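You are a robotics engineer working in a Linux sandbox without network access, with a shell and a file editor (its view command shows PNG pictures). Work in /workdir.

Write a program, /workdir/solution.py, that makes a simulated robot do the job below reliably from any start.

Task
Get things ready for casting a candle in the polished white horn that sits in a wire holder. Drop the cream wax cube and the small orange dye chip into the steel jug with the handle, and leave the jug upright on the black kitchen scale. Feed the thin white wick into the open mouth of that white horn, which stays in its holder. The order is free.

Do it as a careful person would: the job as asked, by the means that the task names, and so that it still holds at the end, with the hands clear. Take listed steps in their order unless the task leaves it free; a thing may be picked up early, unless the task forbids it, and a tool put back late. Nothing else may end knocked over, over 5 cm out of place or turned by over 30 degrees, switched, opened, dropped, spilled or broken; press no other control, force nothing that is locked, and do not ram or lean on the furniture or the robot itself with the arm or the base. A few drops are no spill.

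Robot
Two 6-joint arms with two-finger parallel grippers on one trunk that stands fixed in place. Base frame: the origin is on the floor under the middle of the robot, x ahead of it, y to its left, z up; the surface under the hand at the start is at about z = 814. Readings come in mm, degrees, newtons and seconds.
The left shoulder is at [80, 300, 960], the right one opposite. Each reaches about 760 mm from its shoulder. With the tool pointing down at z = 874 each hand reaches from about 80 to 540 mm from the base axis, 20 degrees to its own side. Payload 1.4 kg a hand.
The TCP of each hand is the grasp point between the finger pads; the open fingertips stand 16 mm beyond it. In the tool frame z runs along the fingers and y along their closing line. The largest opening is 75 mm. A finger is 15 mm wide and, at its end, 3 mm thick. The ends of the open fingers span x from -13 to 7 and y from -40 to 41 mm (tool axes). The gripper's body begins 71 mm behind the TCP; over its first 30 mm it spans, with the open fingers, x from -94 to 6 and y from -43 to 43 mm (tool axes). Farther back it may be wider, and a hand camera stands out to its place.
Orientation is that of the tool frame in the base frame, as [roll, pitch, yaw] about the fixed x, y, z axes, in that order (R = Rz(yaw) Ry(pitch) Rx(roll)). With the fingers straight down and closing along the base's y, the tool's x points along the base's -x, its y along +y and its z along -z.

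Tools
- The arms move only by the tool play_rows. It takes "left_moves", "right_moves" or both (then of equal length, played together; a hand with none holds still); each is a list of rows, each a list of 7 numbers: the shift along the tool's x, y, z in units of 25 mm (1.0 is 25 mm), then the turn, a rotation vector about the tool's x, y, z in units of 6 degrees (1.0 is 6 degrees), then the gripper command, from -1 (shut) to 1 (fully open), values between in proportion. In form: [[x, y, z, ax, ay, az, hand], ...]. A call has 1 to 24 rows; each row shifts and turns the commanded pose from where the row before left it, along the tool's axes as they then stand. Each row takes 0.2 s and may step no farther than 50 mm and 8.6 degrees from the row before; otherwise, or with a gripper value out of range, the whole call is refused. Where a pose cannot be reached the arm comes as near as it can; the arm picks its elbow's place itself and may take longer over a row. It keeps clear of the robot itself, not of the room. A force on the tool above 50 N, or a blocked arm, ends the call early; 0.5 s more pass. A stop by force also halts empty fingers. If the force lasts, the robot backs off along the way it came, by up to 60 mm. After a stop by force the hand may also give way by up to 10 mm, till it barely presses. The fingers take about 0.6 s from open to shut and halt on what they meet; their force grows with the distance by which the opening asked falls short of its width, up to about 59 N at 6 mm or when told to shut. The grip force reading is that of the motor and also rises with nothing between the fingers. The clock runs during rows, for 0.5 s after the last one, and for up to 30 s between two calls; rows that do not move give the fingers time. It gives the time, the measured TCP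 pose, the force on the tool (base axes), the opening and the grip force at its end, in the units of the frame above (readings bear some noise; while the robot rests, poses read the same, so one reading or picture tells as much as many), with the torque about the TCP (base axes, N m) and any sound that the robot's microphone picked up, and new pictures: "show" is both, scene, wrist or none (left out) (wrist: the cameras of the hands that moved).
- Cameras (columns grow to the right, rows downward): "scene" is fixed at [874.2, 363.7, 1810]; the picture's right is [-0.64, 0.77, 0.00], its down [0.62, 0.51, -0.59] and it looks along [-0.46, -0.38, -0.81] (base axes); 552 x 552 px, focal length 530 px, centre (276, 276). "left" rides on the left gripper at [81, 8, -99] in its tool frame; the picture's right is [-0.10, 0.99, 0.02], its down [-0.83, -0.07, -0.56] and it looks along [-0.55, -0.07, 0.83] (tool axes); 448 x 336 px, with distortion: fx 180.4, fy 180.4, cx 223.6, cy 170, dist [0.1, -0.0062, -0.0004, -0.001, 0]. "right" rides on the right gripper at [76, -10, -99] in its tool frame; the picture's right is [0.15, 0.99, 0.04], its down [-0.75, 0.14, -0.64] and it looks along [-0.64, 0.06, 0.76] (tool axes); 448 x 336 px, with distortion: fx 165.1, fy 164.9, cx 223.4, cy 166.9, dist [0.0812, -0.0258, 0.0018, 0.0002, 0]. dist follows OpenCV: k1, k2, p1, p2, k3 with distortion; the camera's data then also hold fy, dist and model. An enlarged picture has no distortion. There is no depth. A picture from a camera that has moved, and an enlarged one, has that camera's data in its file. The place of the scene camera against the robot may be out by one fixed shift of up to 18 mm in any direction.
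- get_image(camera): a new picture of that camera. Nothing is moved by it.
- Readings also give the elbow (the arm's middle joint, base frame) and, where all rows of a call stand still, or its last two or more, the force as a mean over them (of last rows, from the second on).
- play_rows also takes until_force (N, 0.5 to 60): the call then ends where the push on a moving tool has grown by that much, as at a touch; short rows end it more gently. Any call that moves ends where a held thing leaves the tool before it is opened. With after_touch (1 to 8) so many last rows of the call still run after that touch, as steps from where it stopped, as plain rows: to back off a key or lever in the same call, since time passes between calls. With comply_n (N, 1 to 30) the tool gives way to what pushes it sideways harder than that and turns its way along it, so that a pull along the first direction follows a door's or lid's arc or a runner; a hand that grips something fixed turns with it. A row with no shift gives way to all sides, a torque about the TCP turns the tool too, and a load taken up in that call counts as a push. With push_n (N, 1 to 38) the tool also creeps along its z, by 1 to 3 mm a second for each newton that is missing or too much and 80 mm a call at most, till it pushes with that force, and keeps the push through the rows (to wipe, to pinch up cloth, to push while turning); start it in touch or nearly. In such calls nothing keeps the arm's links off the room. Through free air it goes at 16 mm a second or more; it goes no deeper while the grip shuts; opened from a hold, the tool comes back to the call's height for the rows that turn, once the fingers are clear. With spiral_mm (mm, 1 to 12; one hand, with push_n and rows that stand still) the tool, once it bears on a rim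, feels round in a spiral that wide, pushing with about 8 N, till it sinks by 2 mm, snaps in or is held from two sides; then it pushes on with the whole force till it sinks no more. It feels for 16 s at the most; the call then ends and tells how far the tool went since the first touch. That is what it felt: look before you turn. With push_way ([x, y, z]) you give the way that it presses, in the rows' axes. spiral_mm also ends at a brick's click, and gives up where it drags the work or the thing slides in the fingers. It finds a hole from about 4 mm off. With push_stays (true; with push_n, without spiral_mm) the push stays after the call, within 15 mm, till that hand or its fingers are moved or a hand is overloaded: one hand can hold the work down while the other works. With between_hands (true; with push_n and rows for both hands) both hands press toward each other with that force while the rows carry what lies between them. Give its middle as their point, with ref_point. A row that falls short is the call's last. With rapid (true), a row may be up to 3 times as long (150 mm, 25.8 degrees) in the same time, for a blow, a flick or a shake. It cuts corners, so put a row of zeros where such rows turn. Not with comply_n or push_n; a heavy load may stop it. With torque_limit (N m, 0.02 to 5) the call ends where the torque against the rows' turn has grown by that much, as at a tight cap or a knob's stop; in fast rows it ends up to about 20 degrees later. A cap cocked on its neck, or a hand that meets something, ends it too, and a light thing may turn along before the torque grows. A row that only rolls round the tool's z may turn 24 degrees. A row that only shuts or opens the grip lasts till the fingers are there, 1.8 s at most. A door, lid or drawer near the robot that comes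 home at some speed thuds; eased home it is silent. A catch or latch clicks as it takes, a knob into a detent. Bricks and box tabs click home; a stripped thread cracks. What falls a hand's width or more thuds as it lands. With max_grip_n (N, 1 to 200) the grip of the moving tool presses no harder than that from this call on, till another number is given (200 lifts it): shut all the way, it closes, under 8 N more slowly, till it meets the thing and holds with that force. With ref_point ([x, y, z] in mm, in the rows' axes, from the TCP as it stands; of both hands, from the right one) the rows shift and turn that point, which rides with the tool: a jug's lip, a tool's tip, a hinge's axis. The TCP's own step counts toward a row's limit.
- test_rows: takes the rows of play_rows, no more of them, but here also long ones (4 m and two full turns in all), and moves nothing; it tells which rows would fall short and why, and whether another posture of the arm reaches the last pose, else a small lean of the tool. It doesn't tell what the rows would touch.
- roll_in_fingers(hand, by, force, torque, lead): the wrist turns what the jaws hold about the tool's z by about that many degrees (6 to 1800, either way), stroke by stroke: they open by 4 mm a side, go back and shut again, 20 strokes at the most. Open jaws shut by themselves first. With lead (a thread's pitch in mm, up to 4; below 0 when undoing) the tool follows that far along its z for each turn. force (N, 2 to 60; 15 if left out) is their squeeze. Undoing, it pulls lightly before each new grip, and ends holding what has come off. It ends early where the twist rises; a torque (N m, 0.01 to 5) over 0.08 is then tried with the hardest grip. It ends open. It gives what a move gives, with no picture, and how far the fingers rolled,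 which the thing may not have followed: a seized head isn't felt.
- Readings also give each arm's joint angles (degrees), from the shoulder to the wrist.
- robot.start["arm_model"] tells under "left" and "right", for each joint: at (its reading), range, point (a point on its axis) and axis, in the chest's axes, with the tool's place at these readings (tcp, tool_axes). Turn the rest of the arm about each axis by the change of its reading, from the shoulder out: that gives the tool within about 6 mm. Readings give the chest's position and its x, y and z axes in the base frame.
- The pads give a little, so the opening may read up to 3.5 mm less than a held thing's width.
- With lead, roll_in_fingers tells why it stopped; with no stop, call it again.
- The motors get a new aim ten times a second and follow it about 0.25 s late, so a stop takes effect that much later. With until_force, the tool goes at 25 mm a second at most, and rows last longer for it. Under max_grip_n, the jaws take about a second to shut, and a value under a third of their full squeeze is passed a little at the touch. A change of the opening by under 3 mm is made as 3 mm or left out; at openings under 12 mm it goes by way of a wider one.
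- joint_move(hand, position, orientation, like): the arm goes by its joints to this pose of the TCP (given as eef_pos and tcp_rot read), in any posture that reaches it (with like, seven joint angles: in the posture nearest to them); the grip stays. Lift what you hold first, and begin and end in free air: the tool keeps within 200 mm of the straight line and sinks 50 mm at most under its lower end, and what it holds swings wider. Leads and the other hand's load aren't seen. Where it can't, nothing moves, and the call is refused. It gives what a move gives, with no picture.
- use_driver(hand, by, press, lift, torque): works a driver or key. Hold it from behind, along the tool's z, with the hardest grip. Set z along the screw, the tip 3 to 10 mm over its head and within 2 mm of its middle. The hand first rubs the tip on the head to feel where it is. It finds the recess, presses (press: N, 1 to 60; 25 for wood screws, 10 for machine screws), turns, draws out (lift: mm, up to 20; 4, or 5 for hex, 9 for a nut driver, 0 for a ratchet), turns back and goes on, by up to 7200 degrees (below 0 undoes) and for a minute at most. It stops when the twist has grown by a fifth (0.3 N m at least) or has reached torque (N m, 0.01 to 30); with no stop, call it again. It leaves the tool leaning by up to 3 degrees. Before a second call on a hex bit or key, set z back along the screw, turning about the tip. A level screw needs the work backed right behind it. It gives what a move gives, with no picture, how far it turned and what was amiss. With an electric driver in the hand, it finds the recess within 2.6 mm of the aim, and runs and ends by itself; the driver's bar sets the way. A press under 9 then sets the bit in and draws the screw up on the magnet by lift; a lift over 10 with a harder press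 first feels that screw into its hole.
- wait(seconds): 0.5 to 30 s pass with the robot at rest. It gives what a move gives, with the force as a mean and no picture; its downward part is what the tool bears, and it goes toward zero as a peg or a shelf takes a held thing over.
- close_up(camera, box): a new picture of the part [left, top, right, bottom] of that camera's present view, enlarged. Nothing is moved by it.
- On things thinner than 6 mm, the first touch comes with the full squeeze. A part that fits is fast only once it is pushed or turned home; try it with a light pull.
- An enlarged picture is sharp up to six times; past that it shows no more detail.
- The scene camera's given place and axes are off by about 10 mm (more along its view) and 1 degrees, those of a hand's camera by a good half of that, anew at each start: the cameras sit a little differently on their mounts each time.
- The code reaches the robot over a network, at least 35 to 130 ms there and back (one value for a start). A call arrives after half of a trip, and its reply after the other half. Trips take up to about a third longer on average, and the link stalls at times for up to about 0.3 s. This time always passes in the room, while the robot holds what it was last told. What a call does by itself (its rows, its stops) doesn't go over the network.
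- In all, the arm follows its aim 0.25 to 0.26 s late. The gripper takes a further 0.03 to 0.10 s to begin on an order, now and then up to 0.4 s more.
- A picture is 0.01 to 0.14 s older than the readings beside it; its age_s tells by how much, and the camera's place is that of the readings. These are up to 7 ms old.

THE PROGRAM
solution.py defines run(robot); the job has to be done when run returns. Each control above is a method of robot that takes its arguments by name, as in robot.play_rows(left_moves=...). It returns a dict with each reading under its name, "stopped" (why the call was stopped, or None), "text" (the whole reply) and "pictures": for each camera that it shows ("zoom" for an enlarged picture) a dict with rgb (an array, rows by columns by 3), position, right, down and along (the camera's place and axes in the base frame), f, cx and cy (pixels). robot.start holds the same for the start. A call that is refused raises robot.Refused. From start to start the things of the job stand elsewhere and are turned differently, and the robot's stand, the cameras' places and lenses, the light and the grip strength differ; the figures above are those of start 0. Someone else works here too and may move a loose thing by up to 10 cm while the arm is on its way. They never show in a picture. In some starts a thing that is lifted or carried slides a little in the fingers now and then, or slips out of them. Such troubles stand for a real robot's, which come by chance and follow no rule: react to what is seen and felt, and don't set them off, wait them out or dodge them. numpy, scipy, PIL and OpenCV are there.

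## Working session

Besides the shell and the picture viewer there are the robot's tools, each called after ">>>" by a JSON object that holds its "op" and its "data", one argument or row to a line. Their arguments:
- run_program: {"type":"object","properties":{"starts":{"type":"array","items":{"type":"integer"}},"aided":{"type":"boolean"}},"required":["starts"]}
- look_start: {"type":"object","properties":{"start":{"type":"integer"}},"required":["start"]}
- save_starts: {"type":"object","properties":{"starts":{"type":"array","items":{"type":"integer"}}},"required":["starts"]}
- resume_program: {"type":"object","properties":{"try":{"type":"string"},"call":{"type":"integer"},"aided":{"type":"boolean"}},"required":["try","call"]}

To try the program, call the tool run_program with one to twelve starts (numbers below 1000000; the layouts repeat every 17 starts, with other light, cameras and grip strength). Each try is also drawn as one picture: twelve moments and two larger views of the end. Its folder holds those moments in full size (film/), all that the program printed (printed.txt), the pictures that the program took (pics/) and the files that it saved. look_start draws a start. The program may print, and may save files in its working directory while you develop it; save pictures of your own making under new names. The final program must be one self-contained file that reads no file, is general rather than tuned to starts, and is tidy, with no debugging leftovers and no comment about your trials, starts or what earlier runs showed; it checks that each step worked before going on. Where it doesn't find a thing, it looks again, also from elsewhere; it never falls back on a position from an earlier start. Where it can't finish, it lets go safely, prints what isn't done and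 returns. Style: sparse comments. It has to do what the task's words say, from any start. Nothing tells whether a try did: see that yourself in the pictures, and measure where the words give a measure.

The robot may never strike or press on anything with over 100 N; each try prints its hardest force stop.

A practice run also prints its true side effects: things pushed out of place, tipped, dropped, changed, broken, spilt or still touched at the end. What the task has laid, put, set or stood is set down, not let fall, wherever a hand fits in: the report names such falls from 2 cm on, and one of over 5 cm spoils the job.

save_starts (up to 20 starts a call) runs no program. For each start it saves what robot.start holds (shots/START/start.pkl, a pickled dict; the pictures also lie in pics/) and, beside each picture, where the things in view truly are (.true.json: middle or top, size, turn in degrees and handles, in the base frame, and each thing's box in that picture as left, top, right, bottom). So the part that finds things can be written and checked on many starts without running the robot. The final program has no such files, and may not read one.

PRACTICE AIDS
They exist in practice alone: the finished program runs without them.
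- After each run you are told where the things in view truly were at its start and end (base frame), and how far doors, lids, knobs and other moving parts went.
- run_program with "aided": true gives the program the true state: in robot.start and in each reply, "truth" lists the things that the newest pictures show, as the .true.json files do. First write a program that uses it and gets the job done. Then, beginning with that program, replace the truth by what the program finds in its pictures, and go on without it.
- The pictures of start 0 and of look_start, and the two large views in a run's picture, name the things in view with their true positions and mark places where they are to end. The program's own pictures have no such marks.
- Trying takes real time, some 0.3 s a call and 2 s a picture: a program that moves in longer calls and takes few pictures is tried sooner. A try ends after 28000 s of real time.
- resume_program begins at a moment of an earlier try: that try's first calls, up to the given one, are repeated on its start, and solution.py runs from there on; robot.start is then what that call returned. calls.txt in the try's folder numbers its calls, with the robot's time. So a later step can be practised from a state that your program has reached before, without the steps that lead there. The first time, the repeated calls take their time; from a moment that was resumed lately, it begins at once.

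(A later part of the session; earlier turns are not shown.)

```bash
cd /workdir && cat src/h_job.py
```

```text
# ---------------------------------------------------------------- the job

LOOKOUTS = ((10, 32, 300, -30), (-20, 20, 280, -5), (-55, 26, 340, -10))
OUTWARD, PARKED = (-25, 28, 300, 30), (10, 24, 300, -30)
WATCHING = ((42, -30), (24, -5), (42, -5), (24, -50), (42, -50), (24, 20))
STEPS = {"wick": "the wick is not in the horn", "wax cube": "the wax cube is not in the jug",
         "dye chip": "the dye chip is not in the jug", "jug": "the jug is not on the scale"}
HELD_WIDTH = {"wick": (0.4, 3.0), "wax cube": (15, 42), "dye chip": (6, 21), "jug": (0.4, 16)}
SMALL, MOST_TRIES = ("wick", *BITS), 8


def middle_of(thing):
    return (thing.at + getattr(thing, "tip", thing.at)) / 2


class Job:
    def __init__(self, robot):
        self.rig, self.room = Rig(robot), Room()
        self.plan, self.things = Planner(self.rig, self.room), self.room.things
        self.troubles = (Trouble, robot.Refused)
        self.done, self.tries, self.doubts = set(), Counter(), Counter()
        self.held, self.sweeps = None, 0
        self.first_views, self.first_places = [], {}

    # -- looking

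    def sweep(self):
        """Pictures of the whole workplace from several stances of each hand, other ones each time."""
        rig, views = self.rig, []
        change = np.array([-6, 3, 25, 12]) * (0, 1, -1)[self.sweeps % 3]
        self.sweeps += 1
        for left, right in [*zip(LOOKOUTS, LOOKOUTS[::-1]), (OUTWARD, OUTWARD)]:
            rig.follow({"left": [perch("left", *(left + change))], "right": [perch("right", *(right + change))]})
            for hand in HANDS:
                views.append(rig.picture(hand))
                if left != OUTWARD:
                    views += [rig.picture(hand, box) for box in ([0, 0, 240, 180], [208, 0, 448, 180])]
        rig.follow({hand: [perch(hand, *PARKED)] for hand in HANDS})
        views += [rig.picture(camera) for camera in (*HANDS, "scene")]
        return views + [rig.zoom("scene", np.array([520.0, -40.0, rig.cal.table + 45]), 400)]

    def first_look(self):
        rig = self.rig
        lifts = {h: [solve_arm(h, frame(tool_axes(0, tilt), rig.tool(h)[:3, 3] + z * UP)) for tilt, z in ((4, 45), (16, 125))]
                 for h in HANDS}
        rig.follow({h: [q for q in lifts[h] if q is not None] + [perch(h, *PARKED)] for h in HANDS})
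        views = self.sweep()
        rig.cal.solve()
        self.room.top = TableTop(views, rig.cal.table)
        self.take_stock(views)
        self.first_views, self.first_places = views, {name: thing.at for name, thing in self.things.items()}

    def look_again(self):
        views = self.sweep()
        for view in views:
            if view.camera in HANDS and not view.enlarged:
                self.rig.cal.register(view)
        self.take_stock(views)

    def search(self, name, views, near=None):
        """Fits of a thing, the best first, without look-alikes that have been there from the start."""
        found = candidates(name, views, self.room.top, self.things.get("scale") if self.first_views else None, near)
        found = sorted(found, key=lambda thing: -thing.fit)[:4]
        if name in self.first_places and name in SMALL:
            found = [thing for thing in found if norm(thing.at - self.first_places[name]) < 25
                     or refit(name, self.first_views, thing).fit < 0.6 * thing.fit]
        return found

    def take_stock(self, views):
        self.things.clear()
        for name in ("jug", "horn", "scale", *SMALL):
            if name in self.done:
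                continue
            for view in views:
                self.room.hide_tall_things(view, name, None)
            found = self.search(name, views)[:2]
            if found and found[0].fit < 1.25 * LEAST_FIT[name]:
                found = [refit(name, views + self.glance(name, middle_of(thing)), thing) for thing in found
                         if thing.fit > 0.5 * LEAST_FIT[name]]
            if best_of(found, LEAST_FIT[name]):
                self.things[name] = best_of(found, LEAST_FIT[name])
        self.room.chart(views)

    def glance(self, name, point, radius=130):
        """Enlarged pictures of a place from the cameras that have it in sight."""
        views, around = [], point + lattice(*[span(0.3 * radius, 0.3 * radius)] * 3)
        for camera in ("scene", *HANDS):
            if self.room.hide_tall_things(self.rig.viewfinder(camera), name, point).sees(around).mean() > 0.2:
                views.append(self.room.hide_tall_things(self.rig.zoom(camera, point, radius), name, point))
        return views

    def refind(self, name, views):
        """Brings a thing's place up to date; tells whether it was still where it had been."""
        old, least = self.things[name], LEAST_FIT[name]
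        here = refit(name, views, old)
        here.fit *= 1.3 ** self.doubts[name]
        new = here if here.fit > 1.25 * least else best_of([here, *self.search(name, views, old.at)], least)
        if not new or (name in SMALL and norm(new.at - old.at) > 15):
            self.doubts[name] += 1
            raise Trouble(f"the {name} is no longer where it was")
        self.things[name] = new
        return norm((new.at - old.at)[:2]) < 8

    def confirm(self, name, vessel):
        """A thing that was let go inside a vessel is in it, unless it shows up beside it."""
        foot = np.r_[self.things[vessel].at[:2], self.room.top.z]
        views = self.glance(name, foot, 180)
        if best_of(self.search(name, views, foot), LEAST_FIT[name]):
            self.back_off()
            self.look_again()
        if name not in self.things:
            self.done.add(name)

    # -- getting about

    def travel(self, hand, q, opening=None, load=None, late=False):
        """Goes to q through free air; the fingers take their opening first or, if late, near the end."""
        rig = self.rig
        if opening is not None and not late:
            rig.set_opening(hand, opening)
        if abs(q - rig.arms[hand].goal).max() > 0.05:
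            way = self.plan.route(hand, q, opening or rig.opening(hand), load)
            rig.follow({hand: way}, 32.0 if load is None else 22.0)
        if late and abs(rig.opening(hand) - opening) > 4:
            rig.jaws(hand, opening)

    def park(self, hand, watch=None):
        """Takes a hand out of the way, with its camera on the place to watch."""
        def sight(q):
            return self.rig.viewfinder(hand, q).sees(watch + lattice(*[span(50, 25)] * 3)).mean()

        stands = [perch(hand, *PARKED)]
        if watch is not None:
            stands += [perch(hand, PARKED[0], tilt, PARKED[2], yaw) for tilt, yaw in WATCHING]
            stands.sort(key=lambda q: 0.002 * abs(q - self.rig.arms[hand].goal).max() - sight(q))
        self.travel(hand, stands[0], WIDEST, late=True)

    def choose(self, name):
        if name not in self.things or {"wick": "horn", "jug": "scale"}.get(name, "jug") not in self.things:
            return None
        if name in BITS:
            return self.plan.bit_grip(name)
        return self.plan.wick_grip() if name == "wick" else self.plan.jug_move()

    def hover_over(self, name):
        """Brings a hand over a thing and looks till it is sure where that is; returns the grip."""
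        steady = False
        for _ in range(6):
            grip = self.choose(name)
            if not grip:
                raise Trouble(f"no hand gets at the {name}")
            self.park(OTHER[grip.hand], middle_of(self.things[name]))
            self.travel(grip.hand, grip.path[-1], grip.opening)
            if steady:
                return grip
            steady = self.refind(name, self.glance(name, middle_of(self.things[name])))
        raise Trouble(f"the {name} does not stay in one place")

    def close_on(self, name, force):
        """Brings the fingers round a thing, with a last look from close by, and shuts them."""
        rig = self.rig
        for last_chance in (False, False, True):
            grip = self.hover_over(name)
            thing = self.things[name]
            rig.line(grip.hand, grip.poses[1])
            rig.settle(grip.hand, tries=1)
            seen = refit(name, self.glance(name, middle_of(thing), 75), thing)
            if last_chance or (seen.fit > 0.9 * LEAST_FIT[name] and norm((seen.at - thing.at)[:2]) < 8):
                break
            rig.line(grip.hand, grip.poses[-1])
        rig.line(grip.hand, grip.poses[0], 9.0)
        if norm(rig.settle(grip.hand)) > 7:
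            raise Trouble(f"the fingers met something by the {name}")
        grip.name, grip.thing, self.held = name, self.things.pop(name), grip
        rig.arms[grip.hand].trail.clear()
        rig.jaws(grip.hand, 0, max_grip_n=force)
        grip.tool = rig.tool(grip.hand)
        self.check_hold()
        return grip

    def check_hold(self):
        least, most = HELD_WIDTH[self.held.name]
        if not least < self.rig.opening(self.held.hand) < most:
            raise Trouble(f"the {self.held.name} is not held")

    def let_go(self, opening):
        self.check_hold()
        self.rig.jaws(self.held.hand, opening)
        self.held = None

    # -- the steps

    def drop_in(self, name):
        rig, grip = self.rig, self.close_on(name, 20)
        hand, point = grip.hand, apply(inverse(grip.tool), grip.thing.at) * [1, 0, 1]
        rig.line(hand, grip.poses[-1])
        self.park(OTHER[hand], self.things["jug"].at)
        load, steady = np.array([[*point, 0.75 * grip.width]]), False
        for _ in range(6):
            self.check_hold()
            drop = self.plan.drop(hand, self.things["jug"], point, grip.width + 10)
            if not drop:
                raise Trouble("the jug is out of reach")
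            self.travel(hand, drop.path[1 if steady else -1], load=load)
            if steady:
                break
            steady = self.refind("jug", self.glance("jug", self.things["jug"].at))
        else:
            raise Trouble("the jug does not stay in one place")
        rig.line(hand, drop.poses[0], 9.0)
        if norm(rig.settle(hand, point, 3.0, 1)[:2]) > 12:
            raise Trouble(f"the {name} met something at the jug")
        self.let_go(rig.opening(hand) + 11)
        rig.line(hand, drop.poses[-1])
        self.confirm(name, "jug")

    def feed_wick(self, name):
        rig, grip = self.rig, self.close_on(name, 25)
        hand, steady = grip.hand, False
        end, tip = apply(inverse(grip.tool), [grip.thing.at, grip.thing.tip]) * [1, 0, 1]
        hang = Thing(grip=tip + 17 * unit(end - tip), end=end)
        rig.line(hand, grip.poses[2])
        self.park(OTHER[hand], self.things["horn"].at + 40 * UP)
        for _ in range(6):
            self.check_hold()
            feed = self.plan.feed(hand, hang.grip, hang.end)
            if not feed:
                raise Trouble("the wick cannot be led into the horn")
            self.travel(hand, feed.path[-1], load=wick_balls(hang.end, hang.grip))
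            if steady:
                break
            views = self.glance("horn", self.things["horn"].at + 40 * UP, 100)
            hang = fit_held_wick(views, rig.tool(hand), hang.grip, hang.end)
            steady = self.refind("horn", views)
        else:
            raise Trouble("the horn does not stay in one place")
        for T in feed.poses[2::-1]:
            rig.line(hand, T, 8.0)
            if norm(rig.settle(hand, hang.end, 3.0, 1)) > 10:
                raise Trouble("the wick met something at the horn")
        self.let_go(16)
        rig.line(hand, feed.poses[1])
        self.confirm(name, "horn")

    def stand_jug(self, name):
        rig = self.rig
        for hand in HANDS:
            self.park(hand, self.things["scale"].at)
        self.scale_stays()
        grip = self.close_on(name, 200)
        hand, jug = grip.hand, grip.thing
        hold, height = inverse(grip.tool) @ jug_frame(jug), min(jug.at[2] - self.room.top.z, 1.06 * JUG_HEIGHT)
        for _ in range(3):
            spot = self.things["scale"].pan if grip.relay is None else grip.relay
            self.carry_jug(hold, spot + height * UP)
            jug.at, jug.yaw = spot + height * UP, heading((rig.goal(hand) @ hold)[:, 0])
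            if grip.relay is not None or self.scale_stays(strict=False):
                break
        foot = apply(hold, -height * UP)
        down = shifted(rig.goal(hand), spot - apply(rig.goal(hand), foot))
        rig.line(hand, shifted(down, 12 * UP), 8.0)
        rig.settle(hand, foot, 3.0, 2)
        rig.line(hand, down, 4.0)
        rig.line(hand, shifted(down, -4 * UP), 1.0, 0.0)
        self.let_go(30)
        rig.line(hand, shifted(down, 45 * UP), 9.0)
        self.things["jug"] = jug
        self.park(hand, jug.at)
        views = self.glance("jug", jug.at - 60 * UP, 190)
        self.refind("jug", views)
        self.refind("scale", [self.room.hide_tall_things(view, "scale", None) for view in views])

    def scale_stays(self, strict=True):
        """Looks whether the scale is where it was; unless strict, a poor sight of it there will do."""
        old = self.things["scale"]
        views = self.glance("scale", old.at, 240)
        if strict:
            return self.refind("scale", views)
        new = best_of(self.search("scale", views, old.at), max(LEAST_FIT["scale"], refit("scale", views, old).fit))
        if new and norm(new.at - old.at) > 10:
            self.things["scale"] = new
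        return self.things["scale"] is old

    def carry_jug(self, hold, rim):
        rig, hand = self.rig, self.held.hand
        way = self.plan.carry(hand, hold, rim)
        if not way:
            raise Trouble("there is no free way for the jug")
        rig.follow({hand: [rig.arms[hand].goal]}, weight=max(rig.arms[hand].weight, 0.6))
        rig.follow({hand: way.path[:1]}, 8.0, 1.0)
        for first in range(1, len(way.path), 7):
            rig.settle(hand, within=4.0, tries=2)
            self.check_hold()
            rig.follow({hand: way.path[first:first + 7]}, 16.0)
        rig.settle(hand, within=4.0, tries=2)
        self.check_hold()

    def undone(self):
        jug, scale = self.things.get("jug"), self.things.get("scale")
        weighed = jug and scale and norm((jug.at - scale.pan)[:2]) < 20
        return [name for name in STEPS if name not in self.done and not (name == "jug" and weighed)]

    # -- order and recovery

    def next_step(self):
        def costs(names):
            grips = {name: self.choose(name) for name in names}
            return {name: grip.cost + 8 * self.tries[name] for name, grip in grips.items() if grip}

        todo = [name for name in self.undone() if self.tries[name] < MOST_TRIES]
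        now = costs(name for name in todo if name != "jug")
        if "jug" in todo and min(now.values(), default=99) > 10 and self.choose("jug"):
            jug = self.things["jug"]
            self.things["jug"] = Thing(**{**vars(jug), "at": self.things["scale"].pan + JUG_HEIGHT * UP})
            later = costs(now)
            self.things["jug"] = jug
            now = {name: cost for name, cost in now.items() if cost < later.get(name, 99) + 5} or {"jug": 0}
        return min(now, key=lambda name: max(now[name], 6), default=None)

    def back_off(self):
        """Puts back what is held, by the way that it came, and brings both hands clear."""
        rig, grip, self.held = self.rig, self.held, None
        if grip:
            arm = rig.arms[grip.hand]
            try:
                if arm.trail and rig.opening(grip.hand) > 0.4:
                    rig.follow({grip.hand: [arm.goal]}, weight=float(grip.name == "jug"))
                    rig.follow({grip.hand: arm.trail[::-1]}, 14.0)
                rig.follow({grip.hand: [arm.goal]}, weight=0.0)
            finally:
                rig.jaws(grip.hand, grip.opening)
        for hand in HANDS:
            above = shifted(rig.goal(hand), 50 * UP)
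            if rig.cal.joints(hand, above) is not None:
                rig.line(hand, above)
            self.park(hand)

    def work(self):
        self.first_look()
        upset, vain_looks = False, 0
        for _ in range(len(STEPS) * MOST_TRIES):
            try:
                if upset:
                    self.back_off()
                    self.look_again()
                name = self.next_step()
                upset, vain_looks = not name, 0 if name else vain_looks + 1
                if not self.undone() or vain_looks > 2:
                    return
                if name:
                    self.tries[name] += 1
                    {"wick": self.feed_wick, "jug": self.stand_jug}.get(name, self.drop_in)(name)
            except self.troubles as trouble:
                print(f"Looking again: {trouble}")
                upset = True


def run(robot):
    job = Job(robot)
    try:
        job.work()
        job.back_off()
    except job.troubles as trouble:
        print(f"Stopped: {trouble}")
    print("Not done: " + "; ".join(STEPS[name] for name in job.undone()) if job.undone() else "Done.")
```

```bash
cd /workdir && cat src/a_kin.py src/b_view.py
```

```text
from collections import Counter
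from types import SimpleNamespace as Thing

import cv2
import numpy as np
from scipy import ndimage
from scipy.spatial.transform import Rotation

HANDS = ("left", "right")
SIDE = {"left": 1.0, "right": -1.0}
OTHER = {"left": "right", "right": "left"}
UP = np.array([0.0, 0.0, 1.0])
WORK_LOW, WORK_HIGH = (220.0, -680.0), (920.0, 680.0)


class Trouble(Exception):
    """A step did not work."""


# ---------------------------------------------------------------- geometry

def turn(axis, degrees):
    c, s = np.cos(np.radians(degrees)), np.sin(np.radians(degrees))
    i, j = (axis + 1) % 3, (axis + 2) % 3
    R = np.eye(3)
    R[i, i], R[i, j], R[j, i], R[j, j] = c, -s, s, c
    return R


def frame(R, p):
    T = np.eye(4)
    T[:3, :3], T[:3, 3] = R, p
    return T


def inverse(T):
    return frame(T[:3, :3].T, -T[:3, :3].T @ T[:3, 3])


def apply(T, points):
    return np.asarray(points, float) @ T[:3, :3].T + T[:3, 3]


def from_twist(v):
    """Frame from a shift (mm) and a rotation vector (degrees)."""
    return frame(cv2.Rodrigues(np.radians(np.asarray(v[3:], float)))[0], v[:3])


def to_twist(T):
    return np.r_[T[:3, 3], Rotation.from_matrix(T[:3, :3]).as_rotvec(degrees=True)]


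def shifted(T, by):
    return frame(T[:3, :3], T[:3, 3] + by)


def norm(v):
    return np.linalg.norm(v, axis=-1)


def unit(v):
    return v / np.maximum(norm(v), 1e-9)[..., None]


def wrap(degrees, period=360.0):
    return (degrees + period / 2) % period - period / 2


def heading(v):
    return float(np.degrees(np.arctan2(v[1], v[0])))


def level(degrees):
    a = np.radians(degrees)
    return np.stack([np.cos(a), np.sin(a), np.zeros_like(a)], -1)


def box_distance(points, centre, yaw, size):
    beyond = abs((points - centre) @ turn(2, yaw)) - size / 2
    return norm(np.maximum(beyond, 0)) + np.minimum(beyond.max(-1), 0)


def rod_distance(points, corners):
    start, way = corners[:-1], np.diff(corners, axis=0)
    d = points[..., None, :] - start
    return norm(d - np.clip((d * way).sum(-1) / (way * way).sum(-1), 0, 1)[..., None] * way).min(-1)


def tool_axes(yaw, tilt, lean=0.0):
    """Fingers down, swung up by tilt toward the heading yaw; lean tips the closing line."""
    return turn(2, yaw) @ turn(0, lean) @ turn(1, 180.0 - tilt)


# ---------------------------------------------------------------- the arms

UPPER_ARM, FOREARM, FOREARM_BEND, WRIST = 264.0, 252.3, 13.76, 74.0
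WRIST_TO_TCP = np.array([44.0, 0.0, 166.3])
JOINT_LOW = np.array([-140.0, -85.0, 16.0, -86.0, -85.0, -116.0])
JOINT_HIGH = np.array([140.0, 115.0, 172.0, 86.0, 85.0, 116.0])


def arm_root(hand):
    return np.array([60.0, 300.0 * SIDE[hand], 960.0])


def arm_chain(hand, q):
    """Shoulder, elbow and both wrist points, and the tool's frame."""
    R = turn(2, q[0])
    shoulder = arm_root(hand) + 20.0 * R[:, 0]
    elbow = shoulder + UPPER_ARM * (R @ turn(1, q[1]))[:, 2]
    wrist = elbow + FOREARM * (R @ turn(1, q[1] + q[2] - FOREARM_BEND))[:, 2]
    R = R @ turn(1, q[1] + q[2] + q[3])
    knuckle = wrist + WRIST * R[:, 2]
    R = R @ turn(0, q[4]) @ turn(2, q[5])
    return np.array([shoulder, elbow, wrist, knuckle]), frame(R, knuckle + R @ WRIST_TO_TCP)


def forward(hand, q):
    return arm_chain(hand, q)[1]


def solve_arm(hand, T, margin=0.0):
    """Joint angles that give the tool's frame T, or None."""
    knuckle = T[:3, 3] - T[:3, :3] @ WRIST_TO_TCP - arm_root(hand)
    swing = heading(knuckle)
    M = turn(2, -swing) @ T[:3, :3]
    pitch = np.degrees(np.arctan2(M[0, 2], M[2, 2])) % 360.0
    side = np.degrees(np.arcsin(np.clip(-M[1, 2], -1, 1)))
    roll = np.degrees(np.arctan2(M[1, 0], M[1, 1]))
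    out = np.hypot(*knuckle[:2]) - 20.0 - WRIST * np.sin(np.radians(pitch))
    up = knuckle[2] - WRIST * np.cos(np.radians(pitch))
    c = (out ** 2 + up ** 2 - UPPER_ARM ** 2 - FOREARM ** 2) / (2 * UPPER_ARM * FOREARM)
    if abs(c) > 1:
        return None
    bend = np.arccos(c)
    lift = np.degrees(np.arctan2(out, up) - np.arctan2(FOREARM * np.sin(bend), UPPER_ARM + FOREARM * c))
    elbow = np.degrees(bend) + FOREARM_BEND
    q = np.array([swing, lift, elbow, pitch - lift - elbow, side, roll])
    return q if np.all(q >= JOINT_LOW + margin) and np.all(q <= JOINT_HIGH - margin) else None


def pose_of(reply, hand):
    R = Rotation.from_euler("xyz", reply[hand + "_tcp_rot"], degrees=True).as_matrix()
    return frame(R, reply[hand + "_eef_pos"])


def joints_of(reply, hand):
    a, s = reply[hand + "_joint angles"], SIDE[hand]
    q = solve_arm(hand, pose_of(reply, hand), -20.0)
    return np.array([-s * a[0], a[1], a[3], a[4], -s * (a[5] - 90.0), -s * a[6]]) if q is None else q


# Sections of one finger in the tool's axes: z, thickness, lowest x.
FINGER = np.array([[12.5, 1.6, -7.0], [4.5, 3.3, -13.0], [-3.5, 4.7, -19.5], [-11.5, 6.0, -24.0],
                   [-21.5, 9.7, -31.0], [-45.5, 19.9, -48.0], [-55.5, 23.1, -62.0], [-71.0, 23.5, -82.0]])
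FINGER_FACE, FINGER_TIP, WIDEST = 7.5, 16.0, 75.0


def gripper_hulls(opening):
    hulls = []
    for s in (1, -1):
        rings = [[(x, s * (opening / 2 + y), z) for x in (FINGER_FACE, back) for y in (0, thick)]
                 for z, thick, back in FINGER]
        hulls += [np.array(a + b) for a, b in zip(rings, rings[1:])]
    wide = max(opening / 2 + 26, 42)
    hulls.append(np.array([(x, y, z) for x in (FINGER_FACE, -94) for y in (-wide, wide) for z in (-64, -125)]))
    return hulls


# ---------------------------------------------------------------- pictures

class View:
    """A picture freed of distortion; T is the camera's frame in the room."""

    def __init__(self, picture, camera, reply, enlarged=False):
        self.rgb = np.ascontiguousarray(picture["rgb"], np.uint8)
        self.size = np.array(self.rgb.shape[1::-1])
        self.f = float(picture["f"])
        self.c = np.array([picture["cx"], picture["cy"]], float) - 0.5
        self.K = np.array([[self.f, 0, self.c[0]], [0, self.f, self.c[1]], [0, 0, 1]])
        self.inside = np.ones(self.rgb.shape[:2], np.uint8)
        if picture.get("dist") is not None and np.any(picture["dist"]):
            raw = self.K.copy()
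            raw[1, 1] = picture.get("fy") or self.f
            where = cv2.initUndistortRectifyMap(raw, np.array(picture["dist"], float), None, self.K,
                                                self.rgb.shape[1::-1], cv2.CV_32FC1)
            self.rgb = cv2.remap(self.rgb, *where, cv2.INTER_CUBIC, borderMode=cv2.BORDER_REPLICATE)
            self.inside = cv2.remap(self.inside, *where, cv2.INTER_NEAREST)
        axes = np.array([picture["right"], picture["down"], picture["along"]], float).T
        self.T = self.given = frame(Rotation.from_matrix(axes).as_matrix(), picture["position"])
        self.camera, self.enlarged = camera, enlarged
        self.joints = {h: joints_of(reply, h) for h in HANDS}
        self.opening = {h: reply[h + "_opening"] for h in HANDS}
        self.free = self.inside.copy()

    @property
    def eye(self):
        return self.T[:3, 3]

    @property
    def tone(self):
        return np.log(cv2.cvtColor(self.rgb, cv2.COLOR_RGB2GRAY).astype(np.float32) + 25.0)

    def against_wood(self, mix=None):
        """Log colour relative to the table's, or a mix of its three channels."""
        colour = np.log((self.rgb + np.float32(12)) / (self.wood_colour + 12).astype(np.float32))
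        return colour if mix is None else colour @ np.float32(mix)

    def lens(self, local):
        return local[..., :2] / np.maximum(local[..., 2:], 1.0) * self.f + self.c

    def project(self, points):
        return self.lens((np.asarray(points, float) - self.eye) @ self.T[:3, :3])

    def rays(self, uv):
        uv = (np.asarray(uv, float) - self.c) / self.f
        return unit(np.concatenate([uv, np.ones_like(uv[..., :1])], -1)) @ self.T[:3, :3].T

    def on_plane(self, uv, z):
        d = self.rays(uv)
        return self.eye + d * ((z - self.eye[2]) / np.minimum(d[..., 2], -1e-3))[..., None]

    def pixel_mm(self, points):
        return np.maximum((np.asarray(points) - self.eye) @ self.T[:3, 2], 1.0) / self.f

    def sees(self, points):
        return sample(self.free, self.project(points), cv2.INTER_NEAREST) > 0

    def hide(self, local, margin):
        local = local[local[:, 2] > 10]
        if len(local) > 2:
            hull = cv2.convexHull(np.clip(self.lens(local), -9000, 9000).round().astype(np.int32))
            cv2.fillConvexPoly(self.free, hull, 0)
            cv2.polylines(self.free, [hull], True, 0, int(2 * margin * self.f) + 1)


def sample(image, uv, how=cv2.INTER_LINEAR):
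    flat = np.clip(uv, -30000, 30000).reshape(-1, 2).astype(np.float32)
    n = len(flat)
    grid = np.concatenate([flat, np.zeros((256 - n % 256, 2), np.float32)]).reshape(-1, 256, 2)
    out = cv2.remap(image, grid, None, how)
    return out.reshape((-1,) + image.shape[2:])[:n].reshape(uv.shape[:-1] + image.shape[2:])


def blur(image, sigma):
    return cv2.GaussianBlur(image, (0, 0), sigma)


def disc(radius):
    n = 2 * max(int(round(radius)), 1) + 1
    return cv2.getStructuringElement(cv2.MORPH_ELLIPSE, (n, n))


class Grid:
    """A level raster: rows run along x, columns along y."""

    def __init__(self, low, high, step):
        self.low, self.step = np.array(low[:2], float), step
        self.xy = np.stack(np.meshgrid(np.arange(low[0], high[0], step), np.arange(low[1], high[1], step),
                                       indexing="ij"), -1).astype(float)
        self.shape = self.xy.shape[:2]

    def points(self, z):
        return np.dstack([self.xy, np.full(self.shape, z)])

    def place(self, col_row, z):
        xy = self.low + self.step * np.asarray(col_row, float)[..., ::-1]
        return np.concatenate([xy, np.full(xy.shape[:-1] + (1,), z)], -1)

    def cell(self, points):
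        return ((np.asarray(points)[..., :2] - self.low) / self.step)[..., ::-1]

    def lay(self, view, image, z, slope=0.25):
        """The image as it would lie on the plane at z, and where that is seen."""
        plane = np.array([[0, self.step, 0], [self.step, 0, 0], np.r_[self.low, z] - view.eye]).T
        warp = (view.K @ view.T[:3, :3].T @ plane, self.shape[::-1])
        seen = cv2.warpPerspective(view.free, *warp, flags=cv2.WARP_INVERSE_MAP | cv2.INTER_NEAREST) > 0
        x, y, drop = self.xy[:, :1, 0] - view.eye[0], self.xy[:1, :, 1] - view.eye[1], view.eye[2] - z
        seen &= x * view.T[0, 2] > drop * view.T[2, 2] - y * view.T[1, 2]
        seen &= x * x < (max(drop, 0) / slope) ** 2 - y * y
        return cv2.warpPerspective(image, *warp, flags=cv2.WARP_INVERSE_MAP | cv2.INTER_LINEAR,
                                   borderMode=cv2.BORDER_REPLICATE), seen


def slopes(image, sigma, floor):
    """Gradient with its size evened out, so that faint and strong edges count alike."""
    smooth = blur(image, sigma)
    g = np.dstack([cv2.Sobel(smooth, -1, 1, 0), cv2.Sobel(smooth, -1, 0, 1)]) / 8
    return g / np.sqrt(blur((g * g).sum(2), 3 * sigma) + floor ** 2)[..., None]


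def lattice(*axes):
    return np.stack(np.meshgrid(*axes, indexing="ij"), -1).reshape(-1, len(axes))


def span(half, step):
    n = int(round(half / step))
    return np.arange(-n, n + 1) * float(step)


def across(v):
    return unit(np.stack([-v[..., 1], v[..., 0]], -1))


def like_wood(rgb, wood):
    """Where a picture has the table's colour, in light, sheen or soft shade."""
    c = blur(rgb.astype(np.float32), 0.8)
    grey, tint = c.mean(2), wood - wood.mean()
    c -= grey[..., None]
    share = c @ (tint / (tint @ tint)).astype(np.float32)
    off = np.sqrt(np.maximum((c * c).sum(2) / (tint @ tint) - share ** 2, 0))
    light = grey / wood.mean()
    return ((share > 0.42 * np.clip(light, 0.6, 1.15)) & (share < 1.7) & (off < 0.1 + 0.3 * share)
            & (light > 0.5) & (light < 1.75))
```

```bash
cd /workdir && cat src/c_calib.py src/f_rig.py
```

```text
# ---------------------------------------------------------------- where the cameras and fingers really are

def joint_axes(hand, q):
    points, T = arm_chain(hand, q)
    R = turn(2, q[0])
    axes = np.array([UP, R[:, 1], R[:, 1], R[:, 1], (R @ turn(1, q[1:4].sum()))[:, 0], T[:3, 2]])
    return axes, np.vstack([arm_root(hand), points, points[3]]), T


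def droop(hand, q):
    """Degrees by which the wrist bends under the gripper's weight."""
    axes, pivots, T = joint_axes(hand, q)
    lever = np.cross(pivots[4] + 70 * T[:3, 2] - pivots, -UP)
    return (axes * lever).sum(1) * np.array([0, 0.0002, 0.0001, 0.0014, 0.0010, 0])


def finger_outline(opening):
    """Points on the fingers' outline, each with a neighbour that has the finger on its left."""
    z = np.r_[np.arange(10.5, -12, -2.0), np.arange(-12, -55, -3.0)]
    points, nexts = [], []
    for s in (1, -1):
        def outer(z):
            return np.c_[z * 0 + FINGER_FACE, s * (opening / 2 + np.interp(-z, -FINGER[:, 0], FINGER[:, 1])), z]

        def inner(z):
            return np.c_[np.interp(-z, -FINGER[:, 0], FINGER[:, 2]), z * 0 + s * opening / 2, z]

        tip = np.tile([FINGER_FACE, s * (opening / 2 + 0.7), FINGER[0, 0]], (8, 1))
        points += [outer(z), inner(z[2:-4]), tip]
        nexts += [outer(z + 0.5 * s), inner(z[2:-4] - 0.5 * s), tip - [0, 1, 0]]
    return np.vstack(points), np.vstack(nexts)


def mount_shift(views, mount):
    """How far a hand's camera sits from its given place, by the outline of the open fingers."""
    points, nexts = finger_outline(views[0].opening[views[0].camera])
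    edges = np.mean([slopes(v.tone, 0.9, 0.02) for v in views], 0)

    def project(p):
        return views[0].lens(apply(inverse(mount), p))

    normal, shift = across(project(nexts) - project(points)), np.zeros(3)
    for half, step, image in ((18, 2, blur(edges, 1.5)), (2.4, 0.6, edges), (0.6, 0.15, edges)):
        tries = shift + lattice(*[span(half, step)] * 3)
        fit = (sample(image, project(points - tries[:, None]), cv2.INTER_CUBIC) * normal).sum((1, 2))
        shift = tries[fit.argmax()]
    return shift


class Stance:
    """The pictures that one camera took from one place."""

    def __init__(self, view, slot):
        self.camera, self.slot, self.views = view.camera, slot, []
        self.q = view.joints.get(view.camera)
        self.T = view.given
        self.sheet = None


class Sheet:
    """The pattern of the table top from one stance, as seen from above."""

    def __init__(self, stance, grid, z, half):
        self.grid, self.z, self.half, self.T = grid, z, half, stance.T
        self.image = np.zeros(grid.shape, np.float32)
        self.blur = np.full(grid.shape, np.inf, np.float32)
        wood = np.zeros(grid.shape, np.float32)
        for view in sorted(stance.views, key=lambda v: v.f):
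            tone, seen = grid.lay(view, np.dstack([view.tone, view.wood.astype(np.float32)]), z, 0.38)
            self.image[seen] = np.clip(blur(tone[..., 0], 1.0) - blur(tone[..., 0], 4.0), -0.2, 0.2)[seen]
            self.blur[seen] = max(170.0 / view.f, 0.4)
            wood[seen] = tone[..., 1][seen]
        box = (2 * half + 1,) * 2
        self.usable = cv2.erode(np.isfinite(self.blur).astype(np.uint8), np.ones(box), borderValue=0) > 0
        self.usable &= cv2.blur(wood, box) > 0.55
        corner = cv2.cornerMinEigenVal(self.image, half + 1) * self.usable
        peaks = (corner == cv2.dilate(corner, disc(0.6 * half))) & (corner > 6e-6)
        self.corners = np.argwhere(peaks)[np.argsort(-corner[peaks])][:350]

    def rays(self, cells):
        return unit(apply(inverse(self.T), self.grid.place(cells, self.z)))

    def match(self, other, reach):
        h, found = self.half, []
        for r, c in self.corners[other.usable[tuple(self.corners.T)]][:130]:
            r0, c0 = max(r - reach, h), max(c - reach, h)
            fit = cv2.matchTemplate(other.image[r0 - h:r + h + reach + 1, c0 - h:c + h + reach + 1],
                                    self.image[r - h:r + h + 1, c - h:c + h + 1], cv2.TM_CCOEFF_NORMED)
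            _, best, _, (j, i) = cv2.minMaxLoc(fit)
            s = fit[i - 1:i + 2, j - 1:j + 2]
            if best < 0.68 or s.shape != (3, 3) or not other.usable[r0 + i, c0 + j]:
                continue
            mixed = (s[0, 2] + s[2, 0] - s[0, 0] - s[2, 2]) / 4
            curve = np.array([[2 * best - s[1, 0] - s[1, 2], mixed], [mixed, 2 * best - s[0, 1] - s[2, 1]]])
            if np.linalg.eigvalsh(curve)[0] < 0.015:
                continue
            d = np.linalg.solve(curve, [s[1, 2] - s[1, 0], s[2, 1] - s[0, 1]]) / 2
            if abs(d).max() < 1.2:
                found.append([c, r, c0 + j + d[0], r0 + i + d[1], self.blur[r, c], other.blur[r, c]])
        return np.array(found).reshape(-1, 6)


def plane_terms(eye, points):
    """How points on the table move with the camera and the table's height, and their spread."""
    d = points - eye
    P = np.zeros((len(d), 2, 3))
    P[:, 0, 0] = P[:, 1, 1] = 1
    P[:, :, 2] = -d[:, :2] / d[:, 2:]
    slope = np.concatenate([P, np.radians(np.cross(d[:, None], P)), -P[:, :, 2:]], 2)
    return slope, P @ P.transpose(0, 2, 1) * (d * d).sum(1)[:, None, None]


class Calibration:
    """Joint offsets, camera mounts and the table's height, from the table's pattern in all pictures."""

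    BLOCK = {"scene": 1, "left": 7, "right": 22}

    def __init__(self, start):
        arm = [1.2] * 3 + [0.45] * 3 + [0.7, 0.7, 0.8, 3.5, 2.5, 3] + [20.0] * 3
        self.spread = np.r_[40.0, [10.0] * 3, [0.9] * 3, arm, arm]
        self.first = {h: joints_of(start, h) for h in HANDS}
        self.x = np.zeros(len(self.spread))
        self.guess = min(start[h + "_eef_pos"][2] for h in HANDS) - 75.0
        self.stances, self.ties, self.wood = [], [], {}
        self.given_mount = {h: inverse(pose_of(start, h)) @ View(start["pictures"][h], h, start).given for h in HANDS}
        self.mount = dict(self.given_mount)
        self.grid = Grid(WORK_LOW, WORK_HIGH, 1.5)

    @property
    def table(self):
        return self.guess + self.x[0]

    def offsets(self, hand, q):
        b = self.BLOCK[hand]
        return self.x[b + 6:b + 12] + droop(hand, q)

    def root_shift(self, hand):
        b = self.BLOCK[hand]
        return self.x[b + 12:b + 15]

    def tool(self, hand, q):
        """The tool's true frame at the joint readings q."""
        return shifted(forward(hand, q + self.offsets(hand, q)), self.root_shift(hand))

    def joints(self, hand, T, margin=0.0):
        """The joint readings at which the tool truly is at T, or None."""
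        q = solve_arm(hand, shifted(T, -self.root_shift(hand)), -20.0)
        if q is None:
            return None
        q = q - self.offsets(hand, q)
        return q if np.all(q >= JOINT_LOW + margin) and np.all(q <= JOINT_HIGH - margin) else None

    def camera_on_tool(self, hand):
        b = self.BLOCK[hand]
        return from_twist(self.x[b:b + 6]) @ self.mount[hand]

    def add(self, view):
        if view.camera in HANDS:
            q = solve_arm(view.camera, view.given @ inverse(self.given_mount[view.camera]), -20.0)
            view.joints[view.camera] = view.joints[view.camera] if q is None else q
        last = next((s for s in self.stances[::-1] if s.camera == view.camera), None)
        if last is None or (last.q is not None and abs(last.q - view.joints[view.camera]).max() > 0.5):
            last = Stance(view, len(self.x))
            self.stances.append(last)
            self.x, self.spread = np.r_[self.x, np.zeros(6)], np.r_[self.spread, 0.14, 0.07, 0.08, 0.1, 0.2, 0.15]
        last.views.append(view)
        view.stance = last
        self.place(last)
        self.mask(view)

    def hide_robot(self, view):
        view.free = view.inside.copy()
        for hand in HANDS:
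            if hand == view.camera:
                for hull in gripper_hulls(view.opening[hand]):
                    view.hide(apply(inverse(self.camera_on_tool(hand)), hull), 0.012)
                continue
            chain, tool = arm_chain(hand, view.joints[hand] + self.offsets(hand, view.joints[hand]))
            ball = 42 * unit(lattice(*[(-1.0, 0.0, 1.0)] * 3))
            hulls = [np.vstack([a + ball, b + ball]) for a, b in zip(chain, [*chain[1:], apply(tool, [-44, 0, -110])])]
            hulls += [apply(tool, h) for h in gripper_hulls(view.opening[hand]) + [ball / 2 + [88, 0, -110]]]
            for hull in hulls:
                view.hide(apply(inverse(view.T), hull + self.root_shift(hand)), 0.004)

    def mask(self, view):
        self.hide_robot(view)
        spots = Grid((430, -600), (850, 600), 12).points(self.table)
        colours = sample(view.rgb, view.project(spots[view.sees(spots)]), cv2.INTER_NEAREST).astype(float)
        kind = (view.camera, view.enlarged)
        if len(colours) > 400 or (kind not in self.wood and len(colours)):
            red = (colours[:, 0] - colours[:, 1:].mean(1)) / (colours[:, 0] + 20.0)
            least = np.percentile(red, 85)
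            if least > 0.12 or kind not in self.wood:
                self.wood[kind] = np.median(colours[red >= min(0.65 * least, least)], 0)
        view.wood_colour = self.wood.get(kind, next(iter(self.wood.values()), np.array([120.0, 85.0, 70.0])))
        view.wood = like_wood(view.rgb, view.wood_colour)

    def place(self, stance):
        """Sets a stance's frame and notes how that follows the unknowns."""
        b = self.BLOCK[stance.camera]
        if stance.q is None:
            pivot = stance.T = stance.views[0].given @ from_twist(self.x[b:b + 6])
        else:
            q = stance.q + self.offsets(stance.camera, stance.q) + self.x[stance.slot:stance.slot + 6]
            axes, pivots, pivot = joint_axes(stance.camera, q)
            stance.T = pivot @ self.camera_on_tool(stance.camera)
        R, eye = pivot[:3, :3], stance.T[:3, 3]
        stance.columns = np.r_[0, b:b + 6]
        slope = np.block([[R, np.radians(np.cross(R.T, eye - pivot[:3, 3])).T], [0 * R, R]])
        if stance.q is not None:
            by_joint = np.vstack([np.radians(np.cross(axes, eye - pivots)).T, axes.T])
            slope = np.hstack([slope, by_joint, np.eye(6, 3), by_joint])
            stance.columns = np.r_[0, b:b + 15, stance.slot:stance.slot + 6]
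            stance.T = shifted(stance.T, self.root_shift(stance.camera))
        stance.slope = np.zeros((7, len(stance.columns)))
        stance.slope[:6, 1:], stance.slope[6, 0] = slope, 1
        for view in stance.views:
            view.T = stance.T @ inverse(stance.views[0].given) @ view.given

    def tie(self, a, b, reach):
        m = a.sheet.match(b.sheet, reach)
        if len(m) >= 5 and reach > 8:
            _, kept = cv2.estimateAffine2D(m[:, :2].copy(), m[:, 2:4].copy(), ransacReprojThreshold=2.5)
            m = m[:0] if kept is None else m[kept.ravel() > 0]
        if len(m) >= 5:
            self.ties.append((a, b, a.sheet.rays(m[:, :2]), b.sheet.rays(m[:, 2:4]), m[:, 4:, None, None] ** 2))

    def adjust(self, noises):
        support = 0.0
        for noise in noises:
            H = np.diag(self.spread ** -2.0)
            for hand in HANDS:
                axes, pivots, T = joint_axes(hand, self.first[hand])
                J = np.vstack([np.radians(np.cross(axes, T[:3, 3] - pivots)), np.eye(3)]) / 3.5
                b = self.BLOCK[hand] + 6
                H[b:b + 9, b:b + 9] += J @ J.T
            g, support = H @ self.x, 0.0
            for a, b, rays_a, rays_b, blurs in self.ties:
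                hits = []
                for s, rays in ((a, rays_a), (b, rays_b)):
                    d = rays @ s.T[:3, :3].T
                    hits.append(s.T[:3, 3] + d * (self.table - s.T[2, 3]) / np.minimum(d[:, 2:], -0.05))
                (Ja, Ca), (Jb, Cb) = (plane_terms(s.T[:3, 3], np.mean(hits, 0)) for s in (a, b))
                W = np.linalg.inv((Ca * blurs[:, 0] + Cb * blurs[:, 1]) * (noise / 1000) ** 2)
                r = (hits[0] - hits[1])[:, :2]
                trust = (1 + np.einsum("ni,nij,nj->n", r, W, r) / 3) ** -2
                support += trust.sum()
                J = np.concatenate([Ja @ a.slope, -Jb @ b.slope], 2)
                JW = J.transpose(0, 2, 1) @ (W * 0.3 * trust[:, None, None])
                columns = np.r_[a.columns, b.columns]
                np.add.at(H, np.ix_(columns, columns), np.tensordot(JW, J, ((0, 2), (0, 1))))
                np.add.at(g, columns, np.einsum("nij,nj->i", JW, r))
            self.x = self.x - np.linalg.solve(H, g)
            for stance in self.stances:
                self.place(stance)
        return support

    def tie_all(self, grid, half, reach):
        self.ties = []
        for k, stance in enumerate(self.stances):
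            stance.sheet = Sheet(stance, grid, self.table, half)
            for earlier in self.stances[:k]:
                self.tie(stance, earlier, reach)

    def restart(self, x):
        self.x = x
        for stance in self.stances:
            self.place(stance)

    def solve(self):
        views = [v for s in self.stances for v in s.views]
        for hand in HANDS:
            whole = [v for v in views if v.camera == hand and not v.enlarged]
            self.mount[hand] = shifted(self.mount[hand], mount_shift(whole, self.mount[hand]))
        self.restart(self.x)
        for view in views:
            self.mask(view)
        self.tie_all(Grid(WORK_LOW, WORK_HIGH, 3.5), 10, 30)
        tries = []
        for height in (-50, -25, 0, 25, 50):
            self.restart(np.r_[height, np.zeros(len(self.x) - 1)])
            tries.append((self.adjust((60, 40, 25, 15, 10, 7, 5, 4, 4)), self.x))
        self.restart(max(tries, key=lambda t: t[0])[1])
        self.tie_all(Grid(WORK_LOW, WORK_HIGH, 2.5), 10, 8)
        self.adjust((12, 8, 6, 4, 3, 3))
        for view in views:
            self.mask(view)
        self.tie_all(self.grid, 11, 4)
        return self.adjust((3, 2, 1.5, 1.5, 1.2, 1.2, 1.2, 1.2))

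    def register(self, view):
        """Ties a later picture to the earlier ones."""
        stance = view.stance
        stance.sheet = Sheet(stance, self.grid, self.table, 11)
        self.ties = [t for t in self.ties if t[0] is not stance]
        others = [s for s in self.stances if s.sheet and s is not stance]
        for other in others[:11] + others[11:][-3:]:
            self.tie(stance, other, 7)
        self.adjust((10, 5, 2.5, 1.5, 1.2, 1.2))


# ---------------------------------------------------------------- moving and looking

FRICTION = np.array([0.17, 0.58, 0.42, 0.42, 0.3, 0.3])
SAG = np.array([0, 0.0021, 0.0037, 0.014, 0.014, 0])


def sag(hand, q):
    """Degrees by which the soft joints give way to a jug."""
    axes, pivots, T = joint_axes(hand, q)
    return (axes * np.cross(T[:3, 3] - pivots, -UP)).sum(1) * SAG


def stretch(hand, path):
    """How far the tool has gone at each point of a path, turns counted as length."""
    poses = [forward(hand, q) for q in path]
    steps = [max(norm(b[:3, 3] - a[:3, 3]), 250 * np.linalg.norm(b[:3, :3] - a[:3, :3])) for a, b in zip(poses, poses[1:])]
    return np.r_[0, np.cumsum(np.array(steps) + 1e-6)]


def between(path, marks, at):
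    return np.array([np.interp(at, marks, column) for column in np.transpose(path)]).T


def evenly(hand, path, step):
    path = between(path, np.arange(len(path)), np.linspace(0, len(path) - 1, 3 * len(path) - 2))
    marks = stretch(hand, path)
    return between(path, marks, np.linspace(0, marks[-1], int(marks[-1] / step) + 2))


def rows_between(a, b, grip):
    step = to_twist(inverse(a) @ b)
    if norm(step[:3]) > 48 or norm(step[3:]) > 8.3:
        half = a @ from_twist(step / 2)
        return rows_between(a, half, grip) + rows_between(half, b, grip)
    return [[*map(float, step / [25, 25, 25, 6, 6, 6]), grip]]


class Arm:
    """Where an arm is meant to be, and the lead that its command needs against friction and load."""

    def __init__(self, hand, q):
        self.hand, self.grip, self.weight, self.trail = hand, 1.0, 0.0, []
        self.rest_at(q)

    def rest_at(self, q):
        self.goal, self.command = q, forward(self.hand, q)
        self.push, self.trim = np.zeros(6), np.zeros(6)

    def rows_to(self, q, weight):
        self.push = np.clip(self.push + 3 * (q - self.goal), -FRICTION, FRICTION)
        self.trim *= np.exp(-abs(q - self.goal).max() / (150 if weight else 12))
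        if weight < self.weight:
            self.trim *= weight / self.weight
        aim = np.clip(q + self.push + self.trim - weight * sag(self.hand, q), JOINT_LOW - 1, JOINT_HIGH + 1)
        self.trail.append(self.goal)
        before, self.command, self.goal, self.weight = self.command, forward(self.hand, aim), q, weight
        return rows_between(before, self.command, self.grip)


class Rig:
    def __init__(self, robot):
        self.robot, self.now, self.cal = robot, robot.start, Calibration(robot.start)
        self.arms = {hand: Arm(hand, joints_of(self.now, hand)) for hand in HANDS}
        self.finders = {camera: View(picture, camera, self.now) for camera, picture in self.now["pictures"].items()}

    def joints(self, hand):
        return joints_of(self.now, hand)

    def tool(self, hand):
        return self.cal.tool(hand, self.joints(hand))

    def goal(self, hand):
        return self.cal.tool(hand, self.arms[hand].goal)

    def opening(self, hand):
        return self.now[hand + "_opening"]

    def play(self, rows, **options):
        count = max(map(len, rows.values()))
        rows = {h: r + [[0.0] * 6 + r[-1][6:]] * (count - len(r)) for h, r in rows.items()}
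        for first in range(0, count, 24):
            self.now = self.robot.play_rows(**{h + "_moves": r[first:first + 24] for h, r in rows.items()}, **options)
            if self.now["stopped"]:
                for hand in rows:
                    self.arms[hand].rest_at(self.joints(hand))
                    self.arms[hand].weight = 0.0
                raise Trouble(self.now["stopped"])

    def follow(self, paths, speed=32.0, weight=None):
        """Moves the arms through joint paths, easing in and out; speed is in mm a row."""
        paths = {h: evenly(h, [self.arms[h].goal, *path], speed / 4) for h, path in paths.items()}
        steps = max(len(path) for path in paths.values()) / 4
        calls = int(steps / 20) + 1
        count = int(np.ceil(steps / calls))
        pace = np.r_[0.3, 0.7, np.ones(count - 2), 0.7, 0.3] if count > 2 else np.ones(count + 1)
        first = {hand: self.arms[hand].weight for hand in paths}
        for call in range(calls):
            at, rows = (call + np.cumsum(pace) / pace.sum()) / calls, {}
            for hand, path in paths.items():
                weights = first[hand] + at * (0 if weight is None else weight - first[hand])
                points = between(path, np.linspace(0, 1, len(path)), at)
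                rows[hand] = [row for q, w in zip(points, weights) for row in self.arms[hand].rows_to(q, w)]
            self.play(rows)
            for hand in paths:
                if norm(self.tool(hand)[:3, 3] - self.goal(hand)[:3, 3]) > 35:
                    self.arms[hand].goal = self.joints(hand)
                    raise Trouble("something holds the arm back")

    def line(self, hand, T, speed=14.0, weight=None):
        start = self.goal(hand)
        way = to_twist(inverse(start) @ T)
        path = [self.cal.joints(hand, start @ from_twist(way * t), -1.0) for t in np.linspace(0.2, 1, 5)]
        if path[-1] is None:
            raise Trouble("a pose is out of reach")
        self.follow({hand: [q for q in path if q is not None]}, speed, weight)

    def settle(self, hand, point=(0, 0, 8), within=2.0, tries=3):
        """Trims the command till a point of the tool is where it is meant to be; returns the miss."""
        arm = self.arms[hand]
        for attempt in range(tries + 1):
            miss = apply(self.goal(hand), point) - apply(self.tool(hand), point)
            if norm(miss) < within or attempt == tries:
                return miss
            axes, pivots, T = joint_axes(hand, self.joints(hand))
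            J = np.vstack([np.radians(np.cross(axes, apply(T, point) - pivots)).T, 2 * axes.T])
            step = np.linalg.solve(J.T @ J + 0.5 * np.eye(6), J[:3].T @ miss)
            arm.trim += 0.8 * step
            arm.push = np.clip(arm.push + 2 * step, -FRICTION, FRICTION)
            self.play({hand: arm.rows_to(arm.goal, arm.weight) + arm.rows_to(arm.goal, arm.weight)})

    def set_opening(self, hand, mm):
        self.arms[hand].grip = float(np.clip(2 * mm / WIDEST - 1, -1, 1))

    def jaws(self, hand, mm, **options):
        self.set_opening(hand, mm)
        self.play({hand: [[0.0] * 6 + [self.arms[hand].grip]] * 2}, **options)
        return self.opening(hand)

    def picture(self, camera, box=None):
        reply = self.robot.close_up(camera=camera, box=box) if box else self.robot.get_image(camera=camera)
        view = View(reply["pictures"]["zoom" if box else camera], camera, self.now, bool(box))
        self.cal.add(view)
        return view

    def viewfinder(self, camera, q=None):
        """What a camera would have in sight now, or with its arm at q."""
        view = self.finders[camera]
        view.joints, view.opening = {h: self.joints(h) for h in HANDS}, {h: self.opening(h) for h in HANDS}
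        if q is not None:
            view.joints[camera], view.opening[camera] = q, WIDEST
        if camera == "scene":
            view.T = view.given @ from_twist(self.cal.x[1:7])
        else:
            view.T = self.cal.tool(camera, view.joints[camera]) @ self.cal.camera_on_tool(camera)
        self.cal.hide_robot(view)
        return view

    def zoom(self, camera, point, radius):
        """An enlarged picture of a ball in the room."""
        view = self.viewfinder(camera)
        dist = self.robot.start["pictures"][camera].get("dist")
        k1, k2 = (0, 0) if dist is None else dist[:2]
        xy = (view.project(point) - view.c) / view.f
        r = min(xy @ xy, 2.5)
        share = np.clip(2 * radius * np.sqrt(1 + r / 2) / view.pixel_mm(point) / view.size[1], 1 / 6, 1.0)
        half = share * view.size / 2
        middle = np.clip(view.c + view.f * xy * (1 + k1 * r + k2 * r * r), half, view.size - half)
        return self.picture(camera, [int(round(edge)) for edge in (*(middle - half), *(middle + half))])
```

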